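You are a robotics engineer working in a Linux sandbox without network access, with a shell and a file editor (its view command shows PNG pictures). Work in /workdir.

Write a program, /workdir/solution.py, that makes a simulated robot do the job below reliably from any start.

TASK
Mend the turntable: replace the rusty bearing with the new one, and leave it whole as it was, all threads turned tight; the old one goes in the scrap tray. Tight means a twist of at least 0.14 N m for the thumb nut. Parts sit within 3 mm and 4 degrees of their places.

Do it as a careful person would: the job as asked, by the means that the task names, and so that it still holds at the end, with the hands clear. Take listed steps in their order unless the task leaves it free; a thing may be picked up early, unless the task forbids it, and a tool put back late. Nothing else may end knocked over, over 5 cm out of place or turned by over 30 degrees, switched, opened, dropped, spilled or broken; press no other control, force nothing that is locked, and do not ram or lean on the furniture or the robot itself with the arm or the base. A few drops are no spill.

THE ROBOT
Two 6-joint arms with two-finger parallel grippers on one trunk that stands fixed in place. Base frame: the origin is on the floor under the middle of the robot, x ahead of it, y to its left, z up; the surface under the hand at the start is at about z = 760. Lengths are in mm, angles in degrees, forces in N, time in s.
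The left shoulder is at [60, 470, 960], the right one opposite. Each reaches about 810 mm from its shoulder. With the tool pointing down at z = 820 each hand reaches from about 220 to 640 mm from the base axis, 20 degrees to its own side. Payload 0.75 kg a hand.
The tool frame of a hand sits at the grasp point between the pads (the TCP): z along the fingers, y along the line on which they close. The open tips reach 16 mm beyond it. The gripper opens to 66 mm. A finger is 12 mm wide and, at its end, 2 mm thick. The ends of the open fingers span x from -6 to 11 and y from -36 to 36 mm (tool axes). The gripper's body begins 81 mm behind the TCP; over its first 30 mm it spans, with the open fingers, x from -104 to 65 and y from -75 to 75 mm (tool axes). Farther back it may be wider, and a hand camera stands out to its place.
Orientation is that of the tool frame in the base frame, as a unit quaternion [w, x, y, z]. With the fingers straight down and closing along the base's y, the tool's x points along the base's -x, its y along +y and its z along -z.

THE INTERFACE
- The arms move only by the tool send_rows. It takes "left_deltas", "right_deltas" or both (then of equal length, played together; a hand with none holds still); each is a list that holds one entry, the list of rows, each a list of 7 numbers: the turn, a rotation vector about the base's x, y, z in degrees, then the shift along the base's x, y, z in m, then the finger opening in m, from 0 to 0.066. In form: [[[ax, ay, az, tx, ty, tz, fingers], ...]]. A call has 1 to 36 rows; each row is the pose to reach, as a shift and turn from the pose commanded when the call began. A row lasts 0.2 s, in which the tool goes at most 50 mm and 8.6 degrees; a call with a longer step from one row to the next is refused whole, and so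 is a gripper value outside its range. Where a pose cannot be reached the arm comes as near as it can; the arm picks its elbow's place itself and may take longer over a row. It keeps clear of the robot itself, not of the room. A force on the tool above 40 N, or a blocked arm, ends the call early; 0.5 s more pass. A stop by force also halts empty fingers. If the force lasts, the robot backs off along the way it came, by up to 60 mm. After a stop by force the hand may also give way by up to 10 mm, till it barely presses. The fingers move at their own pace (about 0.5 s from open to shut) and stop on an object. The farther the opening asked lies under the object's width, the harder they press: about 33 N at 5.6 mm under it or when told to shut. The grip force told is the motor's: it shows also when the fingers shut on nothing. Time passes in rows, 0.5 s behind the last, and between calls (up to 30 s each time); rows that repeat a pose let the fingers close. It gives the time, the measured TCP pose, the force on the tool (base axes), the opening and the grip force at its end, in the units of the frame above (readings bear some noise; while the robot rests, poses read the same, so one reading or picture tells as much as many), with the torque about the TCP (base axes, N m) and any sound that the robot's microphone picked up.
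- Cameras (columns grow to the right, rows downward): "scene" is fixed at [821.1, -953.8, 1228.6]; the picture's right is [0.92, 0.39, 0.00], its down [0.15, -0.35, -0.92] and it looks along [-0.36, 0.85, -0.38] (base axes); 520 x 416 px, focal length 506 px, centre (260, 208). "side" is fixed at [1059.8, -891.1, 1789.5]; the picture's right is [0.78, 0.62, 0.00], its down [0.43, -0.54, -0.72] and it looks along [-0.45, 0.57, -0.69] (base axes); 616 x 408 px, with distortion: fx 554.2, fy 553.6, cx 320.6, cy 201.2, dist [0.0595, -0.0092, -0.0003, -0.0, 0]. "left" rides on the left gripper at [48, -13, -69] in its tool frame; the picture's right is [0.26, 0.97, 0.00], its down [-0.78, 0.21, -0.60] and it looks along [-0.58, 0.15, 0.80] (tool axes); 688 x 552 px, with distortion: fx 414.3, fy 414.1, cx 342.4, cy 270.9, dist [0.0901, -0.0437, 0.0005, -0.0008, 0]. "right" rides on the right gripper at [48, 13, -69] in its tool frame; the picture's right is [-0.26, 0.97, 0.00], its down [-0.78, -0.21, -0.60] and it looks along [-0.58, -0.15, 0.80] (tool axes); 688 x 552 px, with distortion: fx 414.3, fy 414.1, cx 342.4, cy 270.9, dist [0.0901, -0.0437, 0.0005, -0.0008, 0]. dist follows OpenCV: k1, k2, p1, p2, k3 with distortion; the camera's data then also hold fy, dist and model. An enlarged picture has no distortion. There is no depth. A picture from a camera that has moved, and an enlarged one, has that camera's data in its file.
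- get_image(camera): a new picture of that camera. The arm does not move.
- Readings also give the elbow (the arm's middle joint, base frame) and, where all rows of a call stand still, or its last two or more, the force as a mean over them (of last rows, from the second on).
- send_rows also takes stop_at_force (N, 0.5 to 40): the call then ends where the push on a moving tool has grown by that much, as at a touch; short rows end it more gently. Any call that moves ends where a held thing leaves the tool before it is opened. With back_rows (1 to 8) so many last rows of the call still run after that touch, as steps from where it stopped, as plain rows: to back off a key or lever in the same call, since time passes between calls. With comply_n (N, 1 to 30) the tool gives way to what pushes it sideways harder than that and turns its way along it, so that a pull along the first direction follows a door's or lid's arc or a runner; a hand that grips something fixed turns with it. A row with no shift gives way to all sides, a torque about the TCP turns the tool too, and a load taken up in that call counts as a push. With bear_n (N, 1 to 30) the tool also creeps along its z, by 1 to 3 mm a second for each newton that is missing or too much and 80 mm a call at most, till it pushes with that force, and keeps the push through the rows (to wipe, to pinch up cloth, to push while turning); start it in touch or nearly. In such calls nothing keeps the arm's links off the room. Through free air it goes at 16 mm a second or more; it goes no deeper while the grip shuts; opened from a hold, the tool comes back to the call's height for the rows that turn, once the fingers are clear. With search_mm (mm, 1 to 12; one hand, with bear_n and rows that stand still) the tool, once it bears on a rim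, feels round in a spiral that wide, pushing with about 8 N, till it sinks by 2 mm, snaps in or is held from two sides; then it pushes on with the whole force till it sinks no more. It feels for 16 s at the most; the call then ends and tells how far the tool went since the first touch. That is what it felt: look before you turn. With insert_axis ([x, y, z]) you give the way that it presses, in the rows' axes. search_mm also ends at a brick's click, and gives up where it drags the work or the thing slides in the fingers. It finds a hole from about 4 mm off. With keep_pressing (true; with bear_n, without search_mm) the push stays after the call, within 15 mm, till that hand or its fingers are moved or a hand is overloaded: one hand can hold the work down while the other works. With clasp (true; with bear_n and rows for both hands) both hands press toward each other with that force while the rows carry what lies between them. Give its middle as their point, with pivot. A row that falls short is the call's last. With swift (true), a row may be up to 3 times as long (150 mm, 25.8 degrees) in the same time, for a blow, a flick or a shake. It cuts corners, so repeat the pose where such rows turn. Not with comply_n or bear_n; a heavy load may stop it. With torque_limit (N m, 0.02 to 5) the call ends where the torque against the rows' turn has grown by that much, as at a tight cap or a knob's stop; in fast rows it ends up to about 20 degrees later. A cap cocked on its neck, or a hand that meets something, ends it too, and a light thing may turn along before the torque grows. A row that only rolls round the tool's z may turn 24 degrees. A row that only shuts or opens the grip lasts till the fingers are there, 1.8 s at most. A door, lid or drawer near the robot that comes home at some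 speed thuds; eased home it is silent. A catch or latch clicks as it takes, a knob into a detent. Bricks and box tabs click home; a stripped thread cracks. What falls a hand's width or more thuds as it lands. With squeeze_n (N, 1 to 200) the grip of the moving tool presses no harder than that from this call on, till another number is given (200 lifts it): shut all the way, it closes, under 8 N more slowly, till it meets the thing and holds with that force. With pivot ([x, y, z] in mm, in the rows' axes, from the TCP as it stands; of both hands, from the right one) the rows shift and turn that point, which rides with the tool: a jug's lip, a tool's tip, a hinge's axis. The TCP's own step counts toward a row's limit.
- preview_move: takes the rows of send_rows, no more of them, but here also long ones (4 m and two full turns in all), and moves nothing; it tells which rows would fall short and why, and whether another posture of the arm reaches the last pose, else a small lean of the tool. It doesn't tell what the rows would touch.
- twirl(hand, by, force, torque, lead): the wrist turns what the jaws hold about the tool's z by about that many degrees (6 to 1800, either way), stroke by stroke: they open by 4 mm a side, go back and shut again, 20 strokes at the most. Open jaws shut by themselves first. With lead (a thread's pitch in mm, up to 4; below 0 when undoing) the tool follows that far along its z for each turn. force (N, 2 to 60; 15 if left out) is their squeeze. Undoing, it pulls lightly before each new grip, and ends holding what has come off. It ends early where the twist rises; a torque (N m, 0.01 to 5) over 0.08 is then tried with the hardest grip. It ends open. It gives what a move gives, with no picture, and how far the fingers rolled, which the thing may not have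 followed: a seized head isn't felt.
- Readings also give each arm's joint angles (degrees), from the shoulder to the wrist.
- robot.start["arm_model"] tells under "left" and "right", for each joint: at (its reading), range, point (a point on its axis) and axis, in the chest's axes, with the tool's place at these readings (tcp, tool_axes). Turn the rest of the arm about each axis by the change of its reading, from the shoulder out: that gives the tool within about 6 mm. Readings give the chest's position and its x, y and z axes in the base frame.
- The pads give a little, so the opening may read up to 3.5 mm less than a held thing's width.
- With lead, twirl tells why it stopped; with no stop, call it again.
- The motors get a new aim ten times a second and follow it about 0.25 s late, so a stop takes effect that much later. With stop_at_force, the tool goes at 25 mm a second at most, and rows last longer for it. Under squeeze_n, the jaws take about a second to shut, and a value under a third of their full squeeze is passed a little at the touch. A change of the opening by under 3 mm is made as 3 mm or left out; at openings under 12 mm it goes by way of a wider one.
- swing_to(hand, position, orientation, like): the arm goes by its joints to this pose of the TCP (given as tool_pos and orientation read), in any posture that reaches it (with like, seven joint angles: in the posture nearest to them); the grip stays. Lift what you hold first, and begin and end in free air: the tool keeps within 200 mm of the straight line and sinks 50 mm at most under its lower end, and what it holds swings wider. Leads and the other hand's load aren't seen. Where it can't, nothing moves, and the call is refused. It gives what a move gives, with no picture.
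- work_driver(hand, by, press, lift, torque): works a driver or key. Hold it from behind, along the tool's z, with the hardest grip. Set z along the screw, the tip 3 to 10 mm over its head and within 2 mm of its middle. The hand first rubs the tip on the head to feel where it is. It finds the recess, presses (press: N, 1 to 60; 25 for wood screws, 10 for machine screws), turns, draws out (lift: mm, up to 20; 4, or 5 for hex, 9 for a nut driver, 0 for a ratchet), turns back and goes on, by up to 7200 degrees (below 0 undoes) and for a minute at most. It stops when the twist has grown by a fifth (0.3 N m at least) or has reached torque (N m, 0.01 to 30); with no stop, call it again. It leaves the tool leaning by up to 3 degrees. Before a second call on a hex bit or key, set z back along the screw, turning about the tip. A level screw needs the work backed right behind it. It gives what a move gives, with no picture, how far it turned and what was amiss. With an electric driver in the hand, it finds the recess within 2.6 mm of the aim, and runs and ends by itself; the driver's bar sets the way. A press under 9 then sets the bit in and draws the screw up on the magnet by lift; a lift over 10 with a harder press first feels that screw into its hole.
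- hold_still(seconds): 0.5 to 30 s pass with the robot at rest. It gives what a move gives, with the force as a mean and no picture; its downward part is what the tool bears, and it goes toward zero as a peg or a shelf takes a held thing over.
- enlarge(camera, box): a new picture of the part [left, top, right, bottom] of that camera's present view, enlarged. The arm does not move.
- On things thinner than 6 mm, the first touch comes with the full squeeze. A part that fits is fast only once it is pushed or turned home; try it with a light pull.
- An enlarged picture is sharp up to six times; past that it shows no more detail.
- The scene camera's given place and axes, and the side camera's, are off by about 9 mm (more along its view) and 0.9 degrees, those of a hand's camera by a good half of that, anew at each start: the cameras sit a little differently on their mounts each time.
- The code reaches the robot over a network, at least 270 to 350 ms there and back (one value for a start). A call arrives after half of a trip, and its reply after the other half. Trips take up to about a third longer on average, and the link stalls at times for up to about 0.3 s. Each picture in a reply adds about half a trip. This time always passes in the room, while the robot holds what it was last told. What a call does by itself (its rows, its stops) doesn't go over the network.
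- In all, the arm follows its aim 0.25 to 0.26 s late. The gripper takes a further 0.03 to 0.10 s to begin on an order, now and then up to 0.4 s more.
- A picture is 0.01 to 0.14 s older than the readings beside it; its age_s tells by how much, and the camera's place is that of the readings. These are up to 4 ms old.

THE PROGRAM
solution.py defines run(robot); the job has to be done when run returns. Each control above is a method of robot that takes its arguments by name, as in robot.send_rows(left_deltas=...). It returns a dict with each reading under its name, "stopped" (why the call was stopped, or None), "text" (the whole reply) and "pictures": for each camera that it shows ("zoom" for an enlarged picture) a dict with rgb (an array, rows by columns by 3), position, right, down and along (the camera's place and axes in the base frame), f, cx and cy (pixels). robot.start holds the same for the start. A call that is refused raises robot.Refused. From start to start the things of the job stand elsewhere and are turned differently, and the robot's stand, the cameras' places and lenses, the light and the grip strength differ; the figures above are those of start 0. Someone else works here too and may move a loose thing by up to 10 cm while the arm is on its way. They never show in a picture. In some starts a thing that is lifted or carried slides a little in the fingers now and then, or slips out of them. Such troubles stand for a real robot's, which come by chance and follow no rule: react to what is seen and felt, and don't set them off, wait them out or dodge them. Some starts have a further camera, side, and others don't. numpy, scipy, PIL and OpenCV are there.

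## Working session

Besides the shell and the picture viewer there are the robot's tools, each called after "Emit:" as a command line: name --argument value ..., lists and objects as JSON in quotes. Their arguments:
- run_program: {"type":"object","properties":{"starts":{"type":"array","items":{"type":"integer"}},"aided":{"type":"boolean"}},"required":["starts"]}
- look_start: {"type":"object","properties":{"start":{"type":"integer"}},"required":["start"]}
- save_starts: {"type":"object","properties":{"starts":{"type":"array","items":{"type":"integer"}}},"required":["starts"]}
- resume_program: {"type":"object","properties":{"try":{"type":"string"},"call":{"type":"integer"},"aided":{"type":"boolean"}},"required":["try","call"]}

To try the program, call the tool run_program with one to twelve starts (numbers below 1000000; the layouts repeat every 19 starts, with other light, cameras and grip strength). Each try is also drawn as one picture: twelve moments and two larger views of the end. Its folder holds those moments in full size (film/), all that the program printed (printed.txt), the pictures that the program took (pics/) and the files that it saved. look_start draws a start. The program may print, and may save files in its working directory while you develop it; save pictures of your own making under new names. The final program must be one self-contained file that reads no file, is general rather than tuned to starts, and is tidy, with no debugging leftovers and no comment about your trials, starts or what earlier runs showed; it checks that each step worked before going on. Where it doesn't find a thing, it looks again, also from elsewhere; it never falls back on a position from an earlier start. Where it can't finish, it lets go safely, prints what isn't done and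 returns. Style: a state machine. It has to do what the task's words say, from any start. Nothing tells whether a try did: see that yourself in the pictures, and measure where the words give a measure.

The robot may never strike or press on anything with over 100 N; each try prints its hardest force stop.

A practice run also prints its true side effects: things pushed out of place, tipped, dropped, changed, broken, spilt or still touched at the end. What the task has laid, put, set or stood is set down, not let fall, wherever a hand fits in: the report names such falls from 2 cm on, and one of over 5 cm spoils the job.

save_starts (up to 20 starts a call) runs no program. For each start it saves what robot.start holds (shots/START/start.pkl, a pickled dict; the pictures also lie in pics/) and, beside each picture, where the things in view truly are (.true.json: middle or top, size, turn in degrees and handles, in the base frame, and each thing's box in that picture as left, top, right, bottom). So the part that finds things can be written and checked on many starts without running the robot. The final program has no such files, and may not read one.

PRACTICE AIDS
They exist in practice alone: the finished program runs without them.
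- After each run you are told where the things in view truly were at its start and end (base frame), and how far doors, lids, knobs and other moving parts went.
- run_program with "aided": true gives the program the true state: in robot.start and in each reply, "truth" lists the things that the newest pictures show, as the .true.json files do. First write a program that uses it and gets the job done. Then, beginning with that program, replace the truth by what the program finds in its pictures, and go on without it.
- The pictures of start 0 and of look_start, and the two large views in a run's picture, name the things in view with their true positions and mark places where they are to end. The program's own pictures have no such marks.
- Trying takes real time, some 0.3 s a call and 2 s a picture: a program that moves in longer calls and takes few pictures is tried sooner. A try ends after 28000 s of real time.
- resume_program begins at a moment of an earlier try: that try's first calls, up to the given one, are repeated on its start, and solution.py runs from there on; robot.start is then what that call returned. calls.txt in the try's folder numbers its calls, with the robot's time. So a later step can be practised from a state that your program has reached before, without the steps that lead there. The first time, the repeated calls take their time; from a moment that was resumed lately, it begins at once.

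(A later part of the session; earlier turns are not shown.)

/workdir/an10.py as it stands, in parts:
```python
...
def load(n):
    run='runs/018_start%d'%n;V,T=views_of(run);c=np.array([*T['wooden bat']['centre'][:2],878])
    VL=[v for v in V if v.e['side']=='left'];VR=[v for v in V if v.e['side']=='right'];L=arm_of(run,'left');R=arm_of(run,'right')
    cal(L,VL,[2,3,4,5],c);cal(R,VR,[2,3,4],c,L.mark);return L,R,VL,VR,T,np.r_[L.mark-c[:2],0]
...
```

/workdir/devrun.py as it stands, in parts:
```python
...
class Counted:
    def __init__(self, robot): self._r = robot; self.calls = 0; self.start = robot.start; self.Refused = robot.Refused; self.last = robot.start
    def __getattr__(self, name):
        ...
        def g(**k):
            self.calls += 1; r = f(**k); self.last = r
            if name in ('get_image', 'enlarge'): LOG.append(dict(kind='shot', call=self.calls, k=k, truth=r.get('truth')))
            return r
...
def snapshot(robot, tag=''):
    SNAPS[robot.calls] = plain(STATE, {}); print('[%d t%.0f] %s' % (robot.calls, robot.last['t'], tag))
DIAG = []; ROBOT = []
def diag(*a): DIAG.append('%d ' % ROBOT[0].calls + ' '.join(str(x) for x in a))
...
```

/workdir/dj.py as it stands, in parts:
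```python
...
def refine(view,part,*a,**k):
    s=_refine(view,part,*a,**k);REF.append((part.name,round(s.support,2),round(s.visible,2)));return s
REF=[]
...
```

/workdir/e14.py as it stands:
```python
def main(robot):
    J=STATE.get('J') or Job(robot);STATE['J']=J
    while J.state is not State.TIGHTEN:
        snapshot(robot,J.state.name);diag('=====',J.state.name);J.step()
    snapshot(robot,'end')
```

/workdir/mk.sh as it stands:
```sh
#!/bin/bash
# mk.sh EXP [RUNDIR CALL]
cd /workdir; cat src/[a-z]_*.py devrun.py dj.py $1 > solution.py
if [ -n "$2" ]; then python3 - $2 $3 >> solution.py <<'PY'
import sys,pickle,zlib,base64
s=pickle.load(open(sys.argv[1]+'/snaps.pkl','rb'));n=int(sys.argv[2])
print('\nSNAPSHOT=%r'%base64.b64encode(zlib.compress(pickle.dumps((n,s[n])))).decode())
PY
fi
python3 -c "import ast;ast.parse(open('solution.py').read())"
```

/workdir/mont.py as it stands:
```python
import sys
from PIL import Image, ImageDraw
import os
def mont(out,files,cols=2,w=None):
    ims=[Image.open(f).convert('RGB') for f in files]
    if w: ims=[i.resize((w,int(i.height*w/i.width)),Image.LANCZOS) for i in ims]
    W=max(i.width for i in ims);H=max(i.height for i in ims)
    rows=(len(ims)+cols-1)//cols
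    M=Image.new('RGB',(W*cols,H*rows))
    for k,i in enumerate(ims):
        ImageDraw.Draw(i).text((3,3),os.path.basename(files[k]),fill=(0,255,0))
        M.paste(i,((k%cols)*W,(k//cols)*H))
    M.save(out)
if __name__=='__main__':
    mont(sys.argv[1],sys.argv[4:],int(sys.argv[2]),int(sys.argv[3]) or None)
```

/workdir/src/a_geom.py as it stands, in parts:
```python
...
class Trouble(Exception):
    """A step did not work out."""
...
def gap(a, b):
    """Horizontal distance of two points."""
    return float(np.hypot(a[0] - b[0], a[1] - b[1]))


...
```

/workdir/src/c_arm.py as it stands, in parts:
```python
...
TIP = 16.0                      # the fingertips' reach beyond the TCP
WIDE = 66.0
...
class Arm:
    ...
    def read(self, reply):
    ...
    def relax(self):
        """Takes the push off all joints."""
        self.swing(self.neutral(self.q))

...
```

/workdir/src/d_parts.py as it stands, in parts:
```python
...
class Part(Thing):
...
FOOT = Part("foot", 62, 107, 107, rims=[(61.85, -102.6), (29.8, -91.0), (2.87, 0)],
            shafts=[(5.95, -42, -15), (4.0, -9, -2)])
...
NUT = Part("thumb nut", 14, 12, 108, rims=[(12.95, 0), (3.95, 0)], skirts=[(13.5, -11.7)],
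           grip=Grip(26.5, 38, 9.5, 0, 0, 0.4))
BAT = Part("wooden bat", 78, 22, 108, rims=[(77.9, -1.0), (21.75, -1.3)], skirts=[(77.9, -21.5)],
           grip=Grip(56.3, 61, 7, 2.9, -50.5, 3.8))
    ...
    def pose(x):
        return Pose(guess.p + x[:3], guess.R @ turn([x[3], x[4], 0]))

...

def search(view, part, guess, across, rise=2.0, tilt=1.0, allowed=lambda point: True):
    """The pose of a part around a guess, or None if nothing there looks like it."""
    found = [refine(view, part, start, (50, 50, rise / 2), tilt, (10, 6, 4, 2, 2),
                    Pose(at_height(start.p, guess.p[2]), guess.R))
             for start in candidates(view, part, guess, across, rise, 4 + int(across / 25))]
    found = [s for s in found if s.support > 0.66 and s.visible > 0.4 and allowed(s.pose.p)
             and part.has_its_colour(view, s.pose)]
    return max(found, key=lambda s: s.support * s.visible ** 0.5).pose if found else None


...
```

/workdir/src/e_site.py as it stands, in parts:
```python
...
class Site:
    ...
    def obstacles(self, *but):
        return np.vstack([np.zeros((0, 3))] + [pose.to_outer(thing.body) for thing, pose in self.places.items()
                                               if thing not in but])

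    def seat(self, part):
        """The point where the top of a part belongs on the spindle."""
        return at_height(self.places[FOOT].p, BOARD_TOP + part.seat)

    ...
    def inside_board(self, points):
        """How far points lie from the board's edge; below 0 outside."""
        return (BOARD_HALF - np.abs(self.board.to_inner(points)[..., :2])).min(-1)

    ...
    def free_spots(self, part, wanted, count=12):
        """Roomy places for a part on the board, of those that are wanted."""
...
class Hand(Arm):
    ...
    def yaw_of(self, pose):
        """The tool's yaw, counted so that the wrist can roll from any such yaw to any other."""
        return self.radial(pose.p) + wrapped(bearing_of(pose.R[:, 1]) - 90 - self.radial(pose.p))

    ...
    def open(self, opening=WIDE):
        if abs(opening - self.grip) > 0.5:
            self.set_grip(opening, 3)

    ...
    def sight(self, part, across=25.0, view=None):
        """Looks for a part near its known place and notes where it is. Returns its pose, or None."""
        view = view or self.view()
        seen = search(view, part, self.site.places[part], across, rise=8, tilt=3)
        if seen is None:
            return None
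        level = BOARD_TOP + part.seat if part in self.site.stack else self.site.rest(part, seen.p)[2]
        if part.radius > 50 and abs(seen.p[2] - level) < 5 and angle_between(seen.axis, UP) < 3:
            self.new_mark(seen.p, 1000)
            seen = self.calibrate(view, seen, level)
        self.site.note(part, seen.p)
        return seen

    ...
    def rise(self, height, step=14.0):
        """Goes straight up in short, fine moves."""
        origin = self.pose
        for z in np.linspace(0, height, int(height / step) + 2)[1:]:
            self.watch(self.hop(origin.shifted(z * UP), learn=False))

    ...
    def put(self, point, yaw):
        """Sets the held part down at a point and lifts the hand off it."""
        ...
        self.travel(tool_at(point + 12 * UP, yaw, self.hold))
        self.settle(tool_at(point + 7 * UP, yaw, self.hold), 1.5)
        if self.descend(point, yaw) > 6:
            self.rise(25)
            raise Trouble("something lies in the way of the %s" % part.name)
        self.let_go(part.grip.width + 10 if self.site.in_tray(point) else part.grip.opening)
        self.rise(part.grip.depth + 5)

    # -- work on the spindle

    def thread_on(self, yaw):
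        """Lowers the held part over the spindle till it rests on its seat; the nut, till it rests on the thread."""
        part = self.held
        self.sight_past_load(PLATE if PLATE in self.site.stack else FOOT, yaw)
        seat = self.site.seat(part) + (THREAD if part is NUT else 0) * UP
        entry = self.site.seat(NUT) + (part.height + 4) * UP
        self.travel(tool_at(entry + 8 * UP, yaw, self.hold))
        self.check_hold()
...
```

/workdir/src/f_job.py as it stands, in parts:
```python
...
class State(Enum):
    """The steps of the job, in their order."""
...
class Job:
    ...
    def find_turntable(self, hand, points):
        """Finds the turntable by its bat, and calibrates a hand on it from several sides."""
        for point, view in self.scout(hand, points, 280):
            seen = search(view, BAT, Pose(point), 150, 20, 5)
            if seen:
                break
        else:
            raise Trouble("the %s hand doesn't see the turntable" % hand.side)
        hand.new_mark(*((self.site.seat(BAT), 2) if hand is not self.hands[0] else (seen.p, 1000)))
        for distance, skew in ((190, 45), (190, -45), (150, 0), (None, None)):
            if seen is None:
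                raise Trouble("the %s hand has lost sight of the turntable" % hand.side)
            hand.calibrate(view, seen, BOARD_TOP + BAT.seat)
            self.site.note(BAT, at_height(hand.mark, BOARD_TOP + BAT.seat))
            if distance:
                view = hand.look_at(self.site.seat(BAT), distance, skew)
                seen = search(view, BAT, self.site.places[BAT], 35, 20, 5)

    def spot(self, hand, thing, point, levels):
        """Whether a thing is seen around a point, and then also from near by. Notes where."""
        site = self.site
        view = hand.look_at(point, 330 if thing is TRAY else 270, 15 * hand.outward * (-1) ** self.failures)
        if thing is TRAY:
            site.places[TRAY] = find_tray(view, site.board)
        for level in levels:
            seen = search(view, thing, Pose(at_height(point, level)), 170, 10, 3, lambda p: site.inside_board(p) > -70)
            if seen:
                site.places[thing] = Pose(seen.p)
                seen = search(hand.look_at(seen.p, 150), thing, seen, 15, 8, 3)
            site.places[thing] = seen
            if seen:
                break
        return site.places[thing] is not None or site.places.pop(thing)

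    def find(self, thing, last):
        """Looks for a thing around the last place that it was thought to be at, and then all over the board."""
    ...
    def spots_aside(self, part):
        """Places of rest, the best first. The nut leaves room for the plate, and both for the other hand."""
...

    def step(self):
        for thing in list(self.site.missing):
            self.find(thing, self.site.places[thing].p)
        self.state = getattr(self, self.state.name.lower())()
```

```bash
cd /workdir && sed -i "s/robot.last\['t'\], tag/robot.t, tag/; s/self.calls += 1; r = f(\*\*k); self.last = r/self.calls += 1; r = f(**k); self.last = r; self.t = r.get('t', self.t)/; s/self.last = robot.start/self.last = robot.start; self.t = 0/" devrun.py && ./mk.sh e14.py; cut -c1-220 runs/019_start2/diag.txt | grep -v '>>' | head -60
```

```text
0 ===== SURVEY
2  travel left [ 312.26  168.58 1080.  ] yaw -0 err [-0.69  1.23  3.42 -0.21 -0.3  -0.  ]
4  travel right [ 337.98 -104.4  1080.  ] yaw 0 err [-1.45 -1.23 -3.63 -0.4   0.18  0.05]
5  travel right [ 150. -260. 1080.] yaw 45 err [-0.72 -2.59  6.55  1.7  -0.73 -0.44]
6  travel left [ 303.55  105.1  1070.24] yaw -28 err [-1.46  0.35 -0.26  0.12 -0.07 -0.05]
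13  travel left [388.44 108.5  986.27] yaw -1 err [-1.49 -0.07  0.25  0.02  0.18 -0.03]
14      fits [('wooden bat', np.float64(0.91), np.float64(1.0)), ('wooden bat', np.float64(0.91), np.float64(1.0)), ('wooden bat', np.float64(0.9), np.float64(1.0))]
15  travel left [404.73 131.32 986.27] yaw -91 err [ 0.81 -0.26  0.79 -0.23 -0.04  0.09]
16      fits [('wooden bat', np.float64(0.96), np.float64(0.76)), ('wooden bat', np.float64(0.96), np.float64(0.76)), ('wooden bat', np.float64(0.96), np.float64(0.76))]
17  travel left [399.82 115.85 948.95] yaw -46 err [-0.5   0.12 -1.49 -0.03  0.05 -0.21]
18      fits [('wooden bat', np.float64(0.97), np.float64(0.75)), ('wooden bat', np.float64(0.97), np.float64(0.75)), ('wooden bat', np.float64(0.71), np.float64(0.75))]
19  travel left [ 279.87   61.18 1066.62] yaw -29 err [ 1.52  1.95  0.24 -0.16  0.13 -0.08]
20      fits [('wooden bat', np.float64(0.97), np.float64(0.66)), ('wooden bat', np.float64(0.97), np.float64(0.66)), ('wooden bat', np.float64(0.69), np.float64(0.66))]
21  travel left [ 363.59  314.7  1060.2 ] yaw 4 err [-4.29 -1.3   5.02 -0.55 -0.55 -0.23]
23  travel left [ 234.86  298.14 1060.2 ] yaw -11 err [-1.41  2.05  4.32 -1.09 -1.07  0.26]
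25  travel left [ 150.  260. 1080.] yaw -45 err [ 0.27  2.46  1.26 -0.26  0.04  0.28]
26  travel right [ 334.77   14.93 1068.18] yaw 54 err [ 1.23  1.21 -3.06 -0.48  0.4   0.02]
33  travel right [396.27  47.21 968.61] yaw 84 err [ 1.17 -1.72 -4.99 -0.3   0.3  -0.26]
34      fits [('wooden bat', np.float64(0.93), np.float64(0.95)), ('wooden bat', np.float64(0.86), np.float64(0.96)), ('wooden bat', np.float64(0.8), np.float64(0.96))]
35  travel right [348.79  71.87 968.61] yaw 34 err [-1.51 -0.06 -5.7  -0.53  0.49 -0.03]
36      fits [('wooden bat', np.float64(0.88), np.float64(0.67)), ('wooden bat', np.float64(0.88), np.float64(0.67)), ('wooden bat', np.float64(0.65), np.float64(0.68))]
37  travel right [381.1   75.67 940.38] yaw 60 err [ 0.1  -0.96 -4.64 -0.38  0.09 -0.24]
38      fits [('wooden bat', np.float64(0.89), np.float64(0.67)), ('wooden bat', np.float64(0.89), np.float64(0.67)), ('wooden bat', np.float64(0.89), np.float64(0.67))]
39  travel right [ 371.34 -153.14 1008.89] yaw 28 err [ 1.55  0.23  2.95  0.32 -0.46 -0.01]
40      fits [('wooden bat', np.float64(0.92), np.float64(0.6)), ('wooden bat', np.float64(0.92), np.float64(0.6)), ('wooden bat', np.float64(0.7), np.float64(0.61))]
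41  travel right [ 343.96 -116.59  952.91] yaw 35 err [ 0.41 -0.41  1.42 -0.01  0.12 -0.03]
43  travel right [ 369.34 -118.85  853.22] yaw 49 err [ 2.31 -0.28 -0.53  0.21  0.05 -0.1 ]
44      fits [('new bearing', np.float64(0.67), np.float64(1.0)), ('new bearing', np.float64(0.58), np.float64(0.94)), ('new bearing', np.float64(0.52), np.float64(1.0))]
```

Emit:
run_program --starts '[2]' --aided true

```text
start 2: the program ran to its end; ended at 339 s after 216 calls; force stops 0; side effects: none; picture: runs/020_start2/film.png
truly, at the start (base frame, mm): turntable foot middle [398.0, 103.0, 824.0], turned -113.0 degrees; new bearing middle [371.0, -119.0, 776.0], turned 93.0 degrees; turntable plate middle [398.0, 103.0, 843.0], turned -113.0 degrees; wooden bat middle [398.0, 103.0, 867.0], turned -113.0 degrees; thumb nut middle [398.0, 103.0, 872.0], turned -113.0 degrees; rusty bearing middle [398.0, 103.0, 816.0], turned -113.0 degrees; whirler scrap top [464.0, -155.0, 774.0], turned -92.0 degrees; scrap tray middle [464.0, -155.0, 783.0], turned -92.0 degrees; repair board middle [413.0, 72.0, 778.0], turned -92.0 degrees; turntable leaflet middle [391.0, -484.0, 893.0], turned -87.0 degrees; painted plate middle [699.0, -17.0, 771.0], turned -90.0 degrees
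truly, at the end (base frame, mm): turntable foot middle [398.0, 103.0, 824.0], turned -113.0 degrees; new bearing middle [371.0, -119.0, 776.0], turned 93.0 degrees; turntable plate middle [319.0, 223.0, 792.0], turned -114.0 degrees; wooden bat middle [471.0, 290.0, 806.0], turned -114.0 degrees; thumb nut middle [326.0, 355.0, 776.0], turned -34.0 degrees; rusty bearing middle [305.0, -92.0, 776.0], turned -111.0 degrees; whirler scrap top [464.0, -155.0, 774.0], turned -92.0 degrees; repair board middle [413.0, 72.0, 778.0], turned -92.0 degrees; scrap tray middle [464.0, -155.0, 783.0], turned -92.0 degrees; painted plate middle [699.0, -17.0, 771.0], turned -90.0 degrees
[0 t0] SURVEY
[46 t68] BAT_OFF
[73 t105] UNSCREW
[126 t214] NUT_OFF
[149 t247] PLATE_OFF
[180 t287] OLD_OFF
Traceback (most recent call last):
  File "solution.py", line 1463, in run
    try: main(robot)
         ~~~~^^^^^^^
  File "solution.py", line 1499, in main
    snapshot(robot,J.state.name);diag('=====',J.state.name);J.step()
                                                            ~~~~~~^^
  File "solution.py", line 1384, in step
    self.state = getattr(self, self.state.name.lower())()
                 ~~~~~~~~~~~~~~~~~~~~~~~~~~~~~~~~~~~~~~^^
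  File "solution.py", line 1365, in old_off
    plan = self.pick_up_for(OLD, site.rest(OLD, site.places[TRAY].p), self.hands)
  File "solution.py", line 1302, in pick_up_for
    hand = self.pick_up(part, plan)
  File "solution.py", line 1474, in g
    r=f(self,*a,**k);after(self,r,*a,**k);return r
  File "solution.py", line 1290, in pick_up
    self.use(plan.hand).take(part, plan.yaw, plan.lean)
    ~~~~~~~~~~~~~~~~~~~~~~~~^^^^^^^^^^^^^^^^^^^^^^^^^^^
  File "solution.py", line 1063, in take
    self.reach_round(part, yaw, lean)
    ~~~~~~~~~~~~~~~~^^^^^^^^^^^^^^^^^
  File "solution.py", line 1051, in reach_round
    self.must_sight(part, 10)
    ~~~~~~~~~~~~~~~^^^^^^^^^^
  File "solution.py", line 992, in must_sight
    raise Trouble("the %s is not where it was" % part.name)
<run_path>.Trouble: the rusty bearing is not where it was
```

```bash
cd /workdir && sed -i 's/round(s.support,2),round(s.visible,2)/float(round(s.support,2)),float(round(s.visible,2))/; s/REF.append((part.name,/REF.append((part.name[:3],/' dj.py; grep -v '>>' runs/020_start2/diag.txt | sed 's/np.float64//g; s/array//g' | awk '$1>=46' | grep -v -i ' hop ' | grep -v travel | cut -c1-200; grep '>>' runs/020_start2/diag.txt | cut -d' ' -f2- | sort | uniq -c | sort -rn | head -5 | cut -c1-200; ls runs/020_start2/pics/*.png | tail -5
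```

```text
46      fits [('new bearing', (0.89), (1.0)), ('new bearing', (0.87), (1.0)), ('new bearing', (0.7), (1.0))]
46 ===== BAT_OFF
50 sight left wooden bat [404.74 111.38 877.97] ax [0.16 0.07] d [ 6.74  8.38 -0.03] true (([398., 103., 878.]), 0)
50      fits [('wooden bat', (0.99), (0.5)), ('wooden bat', (0.99), (0.5)), ('wooden bat', (0.82), (0.49))]
52 sight left wooden bat [404.4  111.89 877.94] ax [0.02 0.24] d [ 6.4   8.89 -0.06] true (([398., 103., 878.]), 0)
52      fits [('wooden bat', (0.93), (0.44)), ('wooden bat', (0.65), (0.39)), ('wooden bat', (0.62), (0.45))]
60 hold wooden bat [  2.19 -49.34   5.65] ax [0.63 0.01] world ax [0.01 0.16] d [7.   9.47 0.28] true (([399., 102., 911.]), 0) w 56.2
60      fits [('wooden bat', (0.94), (0.3)), ('wooden bat', (0.94), (0.29)), ('wooden bat', (0.94), (0.3))]
60 took wooden bat left e9 lean 0 yaw -90 to [473.36 299.97 817.  ] -90
64 hold wooden bat [  2.19 -49.34   5.67] ax [ 0.62 -0.01] world ax [-0.11 -0.17] d [ 2.56  9.77 -0.96] true (([472., 291., 849.]), 0) w 56.2
64      fits [('wooden bat', (0.92), (0.3)), ('wooden bat', (0.92), (0.3)), ('wooden bat', (0.92), (0.3))]
70 descend left -0.5124266484179998
73 ===== UNSCREW
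76 sight left thumb nut [404.78 112.87 877.75] ax [-4.1   2.02] d [ 6.78  9.87 -0.25] true (([398., 103., 878.]), 0)
76      fits [('thumb nut', (0.84), (1.0)), ('thumb nut', (0.83), (1.0)), ('thumb nut', (0.82), (1.0))]
78 sight left thumb nut [404.26 112.75 878.7 ] ax [-1.2  -1.25] d [6.26 9.75 0.7 ] true (([398., 103., 878.]), 0)
78      fits [('thumb nut', (0.91), (1.0)), ('thumb nut', (0.91), (1.0)), ('thumb nut', (0.9), (1.0))]
86 sight left thumb nut [403.23 112.63 878.43] ax [-0.39 -0.62] d [5.23 9.63 0.43] true (([398., 103., 878.]), 0)
86      fits [('thumb nut', (0.96), (1.0)), ('thumb nut', (0.96), (1.0)), ('thumb nut', (0.94), (1.0))]
87 nut height 0.43
91 sight left thumb nut [403.3  112.58 879.37] ax [-0.29 -0.44] d [5.3  9.58 0.37] true (([398., 103., 879.]), 0)
91      fits [('thumb nut', (0.91), (1.0)), ('thumb nut', (0.9), (1.0)), ('thumb nut', (0.9), (1.0))]
91 nut height 1.37
95 sight left thumb nut [403.29 112.55 880.55] ax [-0.23 -0.65] d [5.29 9.55 0.55] true (([398., 103., 880.]), 0)
95      fits [('thumb nut', (0.9), (1.0)), ('thumb nut', (0.9), (1.0)), ('thumb nut', (0.87), (1.0))]
95 nut height 2.55
99 sight left thumb nut [403.24 112.6  881.73] ax [-0.23 -0.47] d [5.24 9.6  0.73] true (([398., 103., 881.]), 0)
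99      fits [('thumb nut', (0.88), (1.0)), ('thumb nut', (0.87), (1.0)), ('thumb nut', (0.87), (1.0))]
99 nut height 3.73
103 sight left thumb nut [403.4  112.57 882.83] ax [-0.11 -0.21] d [5.4  9.57 0.83] true (([398., 103., 882.]), 0)
103      fits [('thumb nut', (1.0), (1.0)), ('thumb nut', (1.0), (1.0)), ('thumb nut', (0.99), (1.0))]
105 nut height 4.83
109 sight left thumb nut [403.38 112.44 884.12] ax [-0.47 -0.58] d [5.38 9.44 0.12] true (([398., 103., 884.]), 0)
109      fits [('thumb nut', (0.99), (1.0)), ('thumb nut', (0.96), (1.0)), ('thumb nut', (0.94), (1.0))]
109 nut height 6.12
113 sight left thumb nut [403.47 112.4  885.14] ax [-0.22 -0.79] d [5.47 9.4  0.14] true (([398., 103., 885.]), 0)
113      fits [('thumb nut', (0.94), (1.0)), ('thumb nut', (0.93), (1.0)), ('thumb nut', (0.91), (1.0))]
115 nut height 7.14
119 sight left thumb nut [403.4  112.17 885.88] ax [-0.12 -0.75] d [5.4  9.17 0.88] true (([398., 103., 885.]), 0)
119      fits [('thumb nut', (0.94), (1.0)), ('thumb nut', (0.93), (1.0)), ('thumb nut', (0.93), (1.0))]
119 nut height 7.88
123 sight left thumb nut [403.43 112.23 885.77] ax [-0.07  0.21] d [5.43 9.23 0.77] true (([398., 103., 885.]), 0)
123      fits [('thumb nut', (0.99), (1.0)), ('thumb nut', (0.97), (1.0)), ('thumb nut', (0.91), (1.0))]
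124 nut height 7.77
126 ===== NUT_OFF
129 sight left thumb nut [405.24 112.42 883.89] ax [-2.75  1.9 ] d [ 7.24  9.42 -1.11] true (([398., 103., 885.]), 0)
129      fits [('thumb nut', (0.87), (1.0)), ('thumb nut', (0.87), (1.0)), ('thumb nut', (0.86), (1.0))]
131 sight left thumb nut [404.53 112.46 886.05] ax [-0.11  0.43] d [6.53 9.46 1.05] true (([398., 103., 885.]), 0)
131      fits [('thumb nut', (0.94), (1.0)), ('thumb nut', (0.94), (1.0)), ('thumb nut', (0.91), (1.0))]
137 hold thumb nut [-0.29  0.04  6.05] ax [-0.18 -0.43] world ax [-0.03 -0.42] d [6.22 9.44 0.48] true (([398., 103., 900.]), 0) w 27.0
137      fits [('thumb nut', (0.93), (0.87)), ('thumb nut', (0.9), (0.87)), ('thumb nut', (0.88), (0.87))]
137 took thumb nut left e1 lean 0 yaw -45 to [324.63 363.05 782.  ] -30
140 hold thumb nut [-0.15 -0.03  5.83] ax [-0.55 -0.3 ] world ax [-0.11  0.04] d [ 1.51  7.73 -0.29] true (([323., 356., 814.]), 1) w 27.0
140      fits [('thumb nut', (0.86), (0.86)), ('thumb nut', (0.86), (0.86)), ('thumb nut', (0.85), (0.86))]
145 descend left 0.2863215641567649
149 ===== PLATE_OFF
152 sight left plate [403.83 113.05 865.23] ax [ 0.03 -0.24] d [ 5.83 10.05  0.23] true (([398., 103., 865.]), 0)
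152      fits [('plate', (0.97), (0.84)), ('plate', (0.78), (0.85)), ('plate', (0.77), (0.84))]
154 sight left plate [404.06 112.44 865.02] ax [ 0.05 -0.11] d [6.06 9.44 0.02] true (([398., 103., 865.]), 0)
154      fits [('plate', (0.9), (0.77)), ('plate', (0.88), (0.77)), ('plate', (0.87), (0.77))]
167 hold plate [ 2.65 -0.01  7.05] ax [-0.15  0.03] world ax [ 0.06 -0.13] d [ 6.54 10.11 -0.32] true (([399., 102., 934.]), 0) w 41.0
167      fits [('plate', (0.9), (0.66)), ('plate', (0.9), (0.66)), ('plate', (0.9), (0.66))]
167 took plate left e0 lean 0 yaw -45 to [321.95 233.07 814.  ] -45
171 hold plate [ 2.66 -0.02  7.03] ax [-0.14 -0.01] world ax [-0.54  0.25] d [ 3.8   9.38 -0.97] true (([321., 223., 849.]), 1) w 41.0
171      fits [('plate', (0.87), (0.66)), ('plate', (0.87), (0.66)), ('plate', (0.86), (0.66))]
177 descend left 0.029835203143193212
180 ===== OLD_OFF
183 sight left rusty bearing [403.89 112.72 821.52] ax [-0.59  0.21] d [5.89 9.72 0.52] true (([398., 103., 821.]), 0)
183      fits [('rusty bearing', (0.68), (1.0)), ('rusty bearing', (0.68), (1.0)), ('rusty bearing', (0.68), (1.0))]
185 sight left rusty bearing [403.97 112.61 821.18] ax [-0.16  0.09] d [5.97 9.61 0.18] true (([398., 103., 821.]), 0)
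185      fits [('rusty bearing', (0.72), (1.0)), ('rusty bearing', (0.71), (1.0)), ('rusty bearing', (0.71), (1.0))]
198 hold rusty bearing [2.3  0.01 6.14] ax [ 0.92 -0.1 ] world ax [-0.48  0.37] d [ 5.85  9.88 -0.85] true (([398., 102., 900.]), 0) w 33.5
198      fits [('rusty bearing', (0.95), (0.82)), ('rusty bearing', (0.95), (0.82)), ('rusty bearing', (0.95), (0.82))]
198 took rusty bearing left e35 lean 0 yaw -60 to [326.81 -17.08 781.  ] -60
202 hold rusty bearing [ 2.31 -0.01  6.13] ax [ 0.92 -0.17] world ax [ 0.18 -0.44] d [ 9.24  7.73 -0.56] true (([317., -24., 810.]), 1) w 33.5
202      fits [('rusty bearing', (0.98), (0.83)), ('rusty bearing', (0.98), (0.83)), ('rusty bearing', (0.98), (0.83))]
207 descend left -0.6790477584182781
214 sight right rusty bearing [318.77 -20.54 782.75] ax [-0.77 -0.78] d [-0.23  5.46  1.75] true (([319., -26., 781.]), 0)
214      fits [('rusty bearing', (0.88), (1.0)), ('rusty bearing', (0.88), (1.0)), ('rusty bearing', (0.87), (1.0))]
216 sight right rusty bearing NONE d None true (([305., -92., 781.]), 0)
216      fits [('rusty bearing', (0.27), (1.0)), ('rusty bearing', (0.2), (1.0)), ('rusty bearing', (0.2), (1.0))]
runs/020_start2/pics/220_left.png
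runs/020_start2/pics/233_left.png
runs/020_start2/pics/238_left.png
runs/020_start2/pics/251_right.png
runs/020_start2/pics/253_right.png
```

```bash
cd /workdir && python3 mont.py tmp/m.png 2 500 runs/020_start2/pics/251_right.png runs/020_start2/pics/253_right.png; python3 - <<'EOF'
s=open('src/d_parts.py').read()
s=s.replace("def search(view, part, guess, across, rise=2.0, tilt=1.0, allowed=lambda point: True):","def search(view, part, guess, across, rise=8.0, tilt=3.0, support=0.55, allowed=lambda point: True):")
s=s.replace("s.support > 0.66 and s.visible > 0.4","s.support > support and s.visible > 0.3")
open('src/d_parts.py','w').write(s)
s=open('src/e_site.py').read()
s=s.replace("across, rise=8, tilt=3)","across)")
s=s.replace('''    # -- work on the spindle
''','''    def withdraw(self):
        """Takes the empty hand up and out of the work."""
        self.relax()
        if self.grip == 0:
            self.open(min(self.opening + 8, WIDE))
        top = self.site.obstacles()
        top = top[np.linalg.norm(top[:, :2] - self.pose.p[:2], axis=1) < 50, 2].max(initial=0)
        if self.pose.p[2] < top + TIP + 20:
            self.rise(top + TIP + 20 - self.pose.p[2])

    # -- work on the spindle
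''')
open('src/e_site.py','w').write(s)
s=open('src/f_job.py').read()
s=s.replace("150, 20, 5)\n","150, 20, 5, 0.7)\n").replace("35, 20, 5)","35, 20, 5, 0.7)")
s=s.replace("170, 10, 3, lambda p: site.inside_board(p) > -70)","170, 10, allowed=lambda p: site.inside_board(p) > -70)").replace("thing, seen, 15, 8, 3)","thing, seen, 15, support=0.62)")
i=s.index('    def step(self):')
s=s[:i]+'''    # -- the state machine

    def recover(self):
        """Frees the hands after a trouble, and looks for what has gone missing."""
        for hand in self.hands:
            if hand.held:
                self.set_aside(hand)
            elif not hand.parked:
                hand.withdraw()
        for thing in list(self.site.missing):
            self.find(thing, self.site.places[thing].p)

    def set_aside(self, hand):
        """Sets down what a hand holds."""
        part, site = hand.held, self.site
        here = (hand.pose * hand.hold).p
        if gap(here, site.places[FOOT].p) < 15 and here[2] < site.seat(NUT)[2] + part.height + 8:
            hand.rise(site.seat(NUT)[2] + part.height + 10 - here[2])
        spots = self.spots_aside(part) if part is BAT else site.free_spots(part, lambda spot: gap(spot, hand.shoulder) < 590)
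        options = [(hand.effort(part, spot, yaw, hand.hold) + 0.02 * gap(spot, here) + 0.1 * abs(aside), spot, yaw)
                   for spot in spots[self.failures % 2:] or spots for aside in range(-90, 91, 15)
                   for yaw in [hand.yaw_of(hand.pose) + aside]]
        effort, spot, yaw = min(options, key=lambda option: option[0], default=(np.inf, None, 0))
        if effort == np.inf:
            raise Trouble("there is no room for the %s" % part.name)
        hand.put(spot, yaw)

    def step(self):
        try:
            if self.failures:
                self.recover()
            self.state, self.failures = getattr(self, self.state.name.lower())(), 0
        except (Trouble, self.robot.Refused) as trouble:
            print("Trouble while trying to %s: %s" % (self.state.value, trouble))
            self.failures += 1
'''
open('src/f_job.py','w').write(s)
EOF
cat > e14.py <<'EOF'
def main(robot):
    J=STATE.get('J') or Job(robot);STATE['J']=J
    while J.state is not State.TIGHTEN and J.failures<3:
        snapshot(robot,J.state.name);diag('=====',J.state.name);J.step()
    snapshot(robot,'end')
EOF
./mk.sh e14.py runs/020_start2 180
```

```text
(no output)
```

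View /workdir/tmp/m.png

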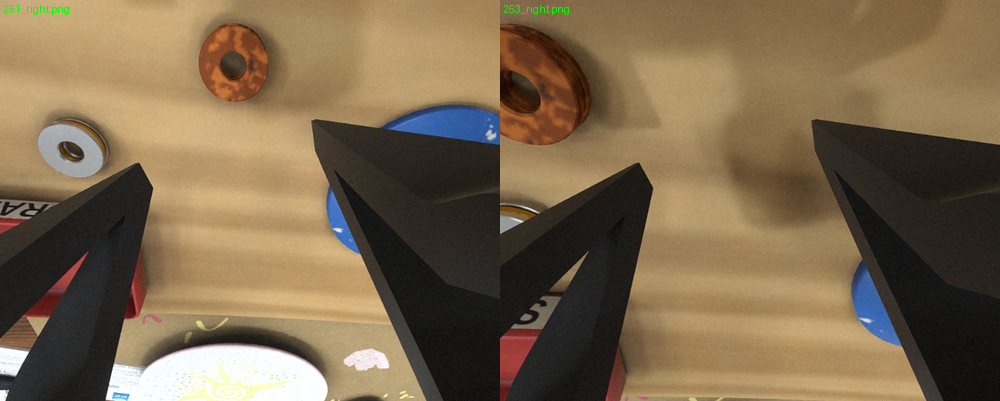

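Emit:
resume_program --try "020_start2" --call 180 --aided true

```text
start 2: the program ran to its end; ended at 559 s after 211 calls; force stops 0; side effects: whirler plate is still touched; picture: runs/021_start2/film.png
truly, at the start (base frame, mm): turntable foot middle [398.0, 103.0, 824.0], turned -113.0 degrees; new bearing middle [371.0, -119.0, 776.0], turned 93.0 degrees; turntable plate middle [398.0, 103.0, 843.0], turned -113.0 degrees; wooden bat middle [398.0, 103.0, 867.0], turned -113.0 degrees; thumb nut middle [398.0, 103.0, 872.0], turned -113.0 degrees; rusty bearing middle [398.0, 103.0, 816.0], turned -113.0 degrees; whirler scrap top [464.0, -155.0, 774.0], turned -92.0 degrees; scrap tray middle [464.0, -155.0, 783.0], turned -92.0 degrees; repair board middle [413.0, 72.0, 778.0], turned -92.0 degrees; turntable leaflet middle [391.0, -484.0, 893.0], turned -87.0 degrees; painted plate middle [699.0, -17.0, 771.0], turned -90.0 degrees
truly, at the end (base frame, mm): turntable foot middle [398.0, 103.0, 824.0], turned -113.0 degrees; new bearing middle [398.0, 103.0, 816.0], turned 123.0 degrees; turntable plate middle [296.0, 210.0, 921.0], turned -115.0 degrees; wooden bat middle [472.0, 290.0, 806.0], turned -114.0 degrees; thumb nut middle [326.0, 355.0, 776.0], turned -34.0 degrees; rusty bearing middle [467.0, -156.0, 780.0], turned -110.0 degrees; whirler scrap top [464.0, -155.0, 774.0], turned -92.0 degrees; repair board middle [413.0, 72.0, 778.0], turned -92.0 degrees; turntable leaflet middle [391.0, -484.0, 893.0], turned -87.0 degrees; phone middle [659.0, 283.0, 765.0], turned -126.0 degrees; scrap tray middle [464.0, -155.0, 783.0], turned -92.0 degrees
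[180 t0] OLD_OFF
Trouble while trying to put the rusty bearing in the scrap tray: the rusty bearing is not where it was
[217 t339] OLD_OFF
[243 t375] NEW_ON
[313 t462] PLATE_ON
Trouble while trying to put the plate back: the foot is not where it was
[328 t481] PLATE_ON
Trouble while trying to put the plate back: the foot is not where it was
[362 t522] PLATE_ON
Trouble while trying to put the plate back: the foot is not where it was
[391 t558] end
```

```bash
cd /workdir && cat > dg.sh <<'EOF'
#!/bin/bash
# dg.sh RUN FROM TO [grep -v pattern]
grep -v '>>' runs/$1/diag.txt | sed 's/array//g' | awk -v a=$2 -v b=$3 '$1>=a && $1<=b' | grep -v -i -E "${4:-XXXX}" | cut -c1-170
EOF
chmod +x dg.sh; ./dg.sh 021_start2 284 330 'travel'; cat > pc.py <<'EOF'
# pc.py RUN CALL... -> montage of the pictures taken at these calls
import sys,subprocess,pickle,glob,os
run='runs/'+sys.argv[1];L=pickle.load(open(run+'/log.pkl','rb'));S=[e for e in L if e['kind']=='shot']
F=sorted([f for f in glob.glob(run+'/pics/*.png')],key=lambda f:int(os.path.basename(f).split('_')[0]))[-len(S):]
M={e['call']:f for e,f in zip(S,F)};fs=[M[int(c)] for c in sys.argv[2:]]
subprocess.run(['python3','mont.py','tmp/m.png',str(min(len(fs),3)),'460']+fs)
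EOF
python3 pc.py 021_start2 $(./dg.sh 021_start2 284 330 | grep -E 'sight|hold' | cut -d' ' -f1 | tail -9)
```

```text
284   hop left [405.7  108.33 898.4 ] err [ 0.67 -0.97  1.68 -0.25 -0.31 -0.11] Fz -1.7
285   hop left [405.7  108.33 898.4 ] err [-0.47  0.08  0.55 -0.05 -0.01  0.03] Fz 3.6
286   hop left [405.7  108.33 898.4 ] err [ 0.54  0.72 -0.6   0.13  0.2   0.18] Fz -1.3
287   hop left [405.7  108.33 898.4 ] err [ 1.12  0.14  0.96  0.1  -0.1  -0.05] Fz -2.5
288   hop left [405.7  108.33 898.4 ] err [ 0.31 -0.36  1.61  0.01 -0.08 -0.1 ] Fz -1.4
289   HOP left [405.7  108.33 896.  ] err [-0.47  0.   -1.59  0.04 -0.04  0.17] Fz 2.1
290   HOP left [405.7  108.33 892.  ] err [-0.03 -0.35 -1.   -0.14 -0.09  0.14] Fz 4.1
291   HOP left [405.7  108.33 888.  ] err [ 0.02 -0.21 -0.99 -0.16 -0.12  0.05] Fz 4.2
292   HOP left [405.7  108.33 884.  ] err [ 0.39 -0.29 -0.89 -0.14 -0.11  0.07] Fz 4.5
293   HOP left [405.7  108.33 880.  ] err [ 0.25 -0.13  0.1  -0.13 -0.06  0.1 ] Fz 4.7
294   HOP left [405.7  108.33 876.  ] err [ 0.84  0.08 -0.85 -0.15 -0.11 -0.05] Fz 4.5
295   HOP left [405.7  108.33 872.  ] err [ 0.38  0.45 -0.57 -0.15 -0.1  -0.05] Fz 4.6
296   HOP left [405.7  108.33 868.  ] err [ 0.11  0.31 -0.11  0.01  0.07 -0.08] Fz 1.6
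297   HOP left [405.7  108.33 864.  ] err [ 0.18 -0.24 -0.61 -0.16 -0.24  0.01] Fz 4.7
298   HOP left [405.7  108.33 860.  ] err [-0.19 -0.12 -0.97  0.07 -0.01 -0.01] Fz 2.9
299   HOP left [405.7  108.33 856.  ] err [-0.07 -0.23 -0.95 -0.15 -0.22 -0.11] Fz 4.4
300   HOP left [405.7  108.33 852.  ] err [-0.06 -0.19 -0.77  0.01  0.04 -0.14] Fz 0.1
301   HOP left [405.7  108.33 848.  ] err [ 0.07  0.15 -0.24 -0.04  0.02  0.02] Fz 3.6
302   HOP left [405.7  108.33 844.  ] err [ 0.55  0.47 -1.04 -0.05 -0.02  0.17] Fz 4.0
303   HOP left [405.7  108.33 840.  ] err [ 0.42 -0.12 -0.86  0.12 -0.21 -0.1 ] Fz 4.4
304   HOP left [405.7  108.33 836.  ] err [ 0.31  0.13 -0.42  0.18 -0.16 -0.2 ] Fz 3.9
305   HOP left [405.7  108.33 832.  ] err [ 0.34  0.2  -0.29  0.14 -0.2  -0.19] Fz 4.2
306   HOP left [405.7  108.33 828.  ] err [ 0.02  0.31 -0.38  0.16 -0.17 -0.21] Fz 3.6
307   HOP left [405.7  108.33 824.  ] err [ 0.27  0.17  1.49  0.07 -0.16 -0.13] Fz 8.7
308   HOP left [405.7  108.33 820.  ] err [ 0.86 -0.6   5.26 -0.14 -0.34 -0.24] Fz 14.7
308 descend left -1.1572876541673622
311   HOP left [406.37 107.98 836.82] err [ 0.37  0.41  0.92  0.06 -0.19  0.1 ] Fz -7.2
312   HOP left [406.37 107.98 848.07] err [ 0.29  0.08  1.11 -0.25 -0.35 -0.06] Fz -6.9
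313 sight left new bearing [404.69 111.94 819.44] ax [-1.07  2.11] d [ 6.69  8.94 -1.56] true (([398., 103., 821.]), 0)
313      fits [('new', 0.78, 1.0), ('new', 0.78, 1.0), ('new', 0.71, 1.0)]
313 ===== PLATE_ON
317 sight left plate [322.48 231.69 813.98] ax [-0.02  0.07] d [ 3.48  8.69 -0.02] true (([319., 223., 814.]), 0)
317      fits [('pla', 0.97, 0.82), ('pla', 0.97, 0.82), ('pla', 0.97, 0.82)]
319 sight left plate [322.96 231.62 813.98] ax [ 0.06 -0.04] d [ 3.96  8.62 -0.02] true (([319., 223., 814.]), 0)
319      fits [('pla', 0.93, 0.77), ('pla', 0.93, 0.77), ('pla', 0.92, 0.77)]
320   hop left [325.01 229.56 833.98] err [ 0.22 -0.36  1.06 -0.05 -0.17  0.1 ] Fz 5.6
321   HOP left [325.01 229.56 826.48] err [-0.09 -0.58  0.31  0.05 -0.17 -0.07] Fz 5.0
322   HOP left [325.01 229.56 822.98] err [-0.21 -0.01  0.38 -0.23 -0.27 -0.11] Fz 5.4
324   HOP left [324.59 229.75 835.02] err [ 2.04 -1.91  4.68 -0.57 -0.53 -0.01] Fz -11.4
325 hold plate [ 2.3  -0.    8.66] ax [0.03 0.19] world ax [-0.66  0.83] d [ 2.99  8.5  -1.48] true (([322., 221., 833.]), 1) w 41.0
325      fits [('pla', 0.88, 0.67), ('pla', 0.86, 0.66), ('pla', 0.86, 0.66)]
325 took plate left e0 lean 0 yaw -45 to [404.69 111.94 865.  ] -45
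328 sight left foot NONE d None true (([398., 103., 877.]), 0)
328      fits [('foo', 1.0, 0.11), ('foo', 1.0, 0.11), ('foo', 0.41, 0.17)]
328 ===== PLATE_ON
330 hold plate [ 2.29 -0.01  8.66] ax [0.03 0.17] world ax [-0.46  0.23] d [ 3.12  7.9  -1.06] true (([320., 224., 847.]), 1) w 41.0
330      fits [('pla', 0.86, 0.66), ('pla', 0.85, 0.67), ('pla', 0.84, 0.67)]
```

View /workdir/tmp/m.png

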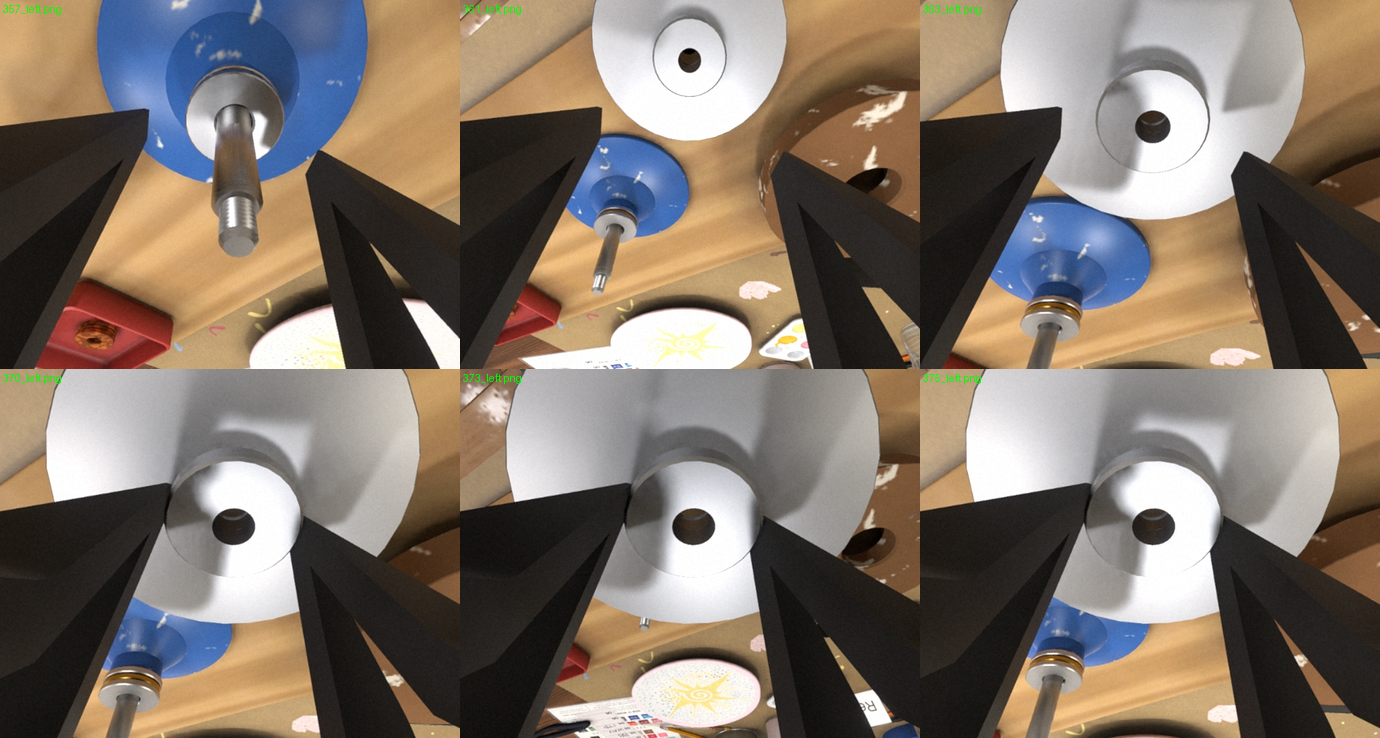

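```bash
cd /workdir && ./dg.sh 020_start2 53 73 'fits|travel|hold|took' | cut -c1-120; ./dg.sh 020_start2 155 180 'fits|travel|hold|took' | cut -c1-120
```

```text
53   hop left [454.9  108.99 897.94] err [ 0.13 -0.63  0.49  0.11  0.07 -0.37] Fz 0.7
54   HOP left [454.9  108.99 890.44] err [ 0.02  0.36 -1.8  -0.08 -0.01  0.35] Fz 5.1
55   HOP left [454.9  108.99 886.94] err [-0.07  0.6  -3.04  0.3   0.1   0.14] Fz 2.2
57   HOP left [455.02 109.33 894.52] err [ 0.44 -0.58 -1.04  0.19  0.21  0.1 ] Fz -10.2
58   HOP left [455.02 109.33 905.21] err [-0.07 -0.04 -1.45  0.08  0.09 -0.2 ] Fz -10.6
59   HOP left [455.02 109.33 915.9 ] err [ 0.57 -0.69 -0.98 -0.08 -0.09  0.1 ] Fz -10.0
66   hop left [522.7  297.85 829.64] err [ 0.47 -1.47  1.39 -0.06 -0.12  0.1 ] Fz 1.7
67   hop left [522.7  297.85 829.64] err [ 0.45  0.07 -1.13 -0.07  0.12 -0.05] Fz 0.2
68   HOP left [522.7  297.85 824.61] err [ 0.83  0.    0.73 -0.1   0.04 -0.05] Fz 1.6
69   HOP left [522.7  297.85 820.61] err [ 0.59 -0.3   1.75 -0.08  0.11 -0.18] Fz 4.2
70   HOP left [522.7  297.85 816.61] err [ 1.   -0.46  5.54 -0.14 -0.02 -0.08] Fz 13.3
70 descend left -0.5124266484179998
73   HOP left [523.85 297.21 834.35] err [-0.16 -0.03 -1.64  0.01  0.02  0.  ] Fz -6.5
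73 ===== UNSCREW
155   hop left [406.11 110.38 885.02] err [-0.86 -0.06 -0.69 -0.23 -0.2  -0.04] Fz 5.3
156   hop left [406.11 110.38 885.02] err [-1.3   0.29 -2.03  0.37  0.37  0.35] Fz -0.3
157   hop left [406.11 110.38 885.02] err [-0.46 -0.7   0.52 -0.34  0.09  0.15] Fz -1.1
158   hop left [406.11 110.38 885.02] err [0.03 0.31 0.75 0.03 0.04 0.06] Fz 0.1
159   HOP left [406.11 110.38 877.52] err [ 0.57  0.31 -0.51  0.   -0.   -0.  ] Fz 4.9
160   HOP left [406.11 110.38 874.02] err [ 0.47  0.22 -1.27  0.02  0.02 -0.02] Fz 5.4
162   HOP left [406.41 110.61 885.9 ] err [-0.13 -0.71 -0.43 -0.   -0.01  0.02] Fz -9.9
163   HOP left [406.41 110.61 899.3 ] err [ 0.35 -0.72 -0.52  0.08  0.09  0.18] Fz -10.2
164   HOP left [406.41 110.61 912.69] err [ 0.37 -0.71 -0.32  0.06  0.07  0.18] Fz -11.1
165   HOP left [406.41 110.61 926.09] err [ 0.73 -1.06  0.55 -0.07 -0.06  0.18] Fz -10.3
166   HOP left [406.41 110.61 939.48] err [ 1.06 -0.61  0.68 -0.09 -0.1   0.23] Fz -10.2
173   hop left [323.83 231.22 828.04] err [ 1.49 -1.79  2.   -0.4  -0.34 -0.05] Fz 2.8
174   hop left [323.83 231.22 828.04] err [ 0.18 -0.66  1.03 -0.25 -0.17 -0.05] Fz 1.3
175   HOP left [323.83 231.22 825.06] err [-0.53 -0.07 -0.3   0.09  0.2  -0.05] Fz 2.1
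176   HOP left [323.83 231.22 821.06] err [-0.01 -0.51  0.29  0.06  0.17 -0.05] Fz 4.6
177   HOP left [323.83 231.22 817.06] err [ 0.75 -1.15  4.02 -0.16 -0.07  0.05] Fz 11.0
177 descend left 0.029835203143193212
180   HOP left [324.69 229.71 833.17] err [ 0.87 -0.59  3.97 -0.29 -0.41  0.12] Fz -8.9
180 ===== OLD_OFF
```

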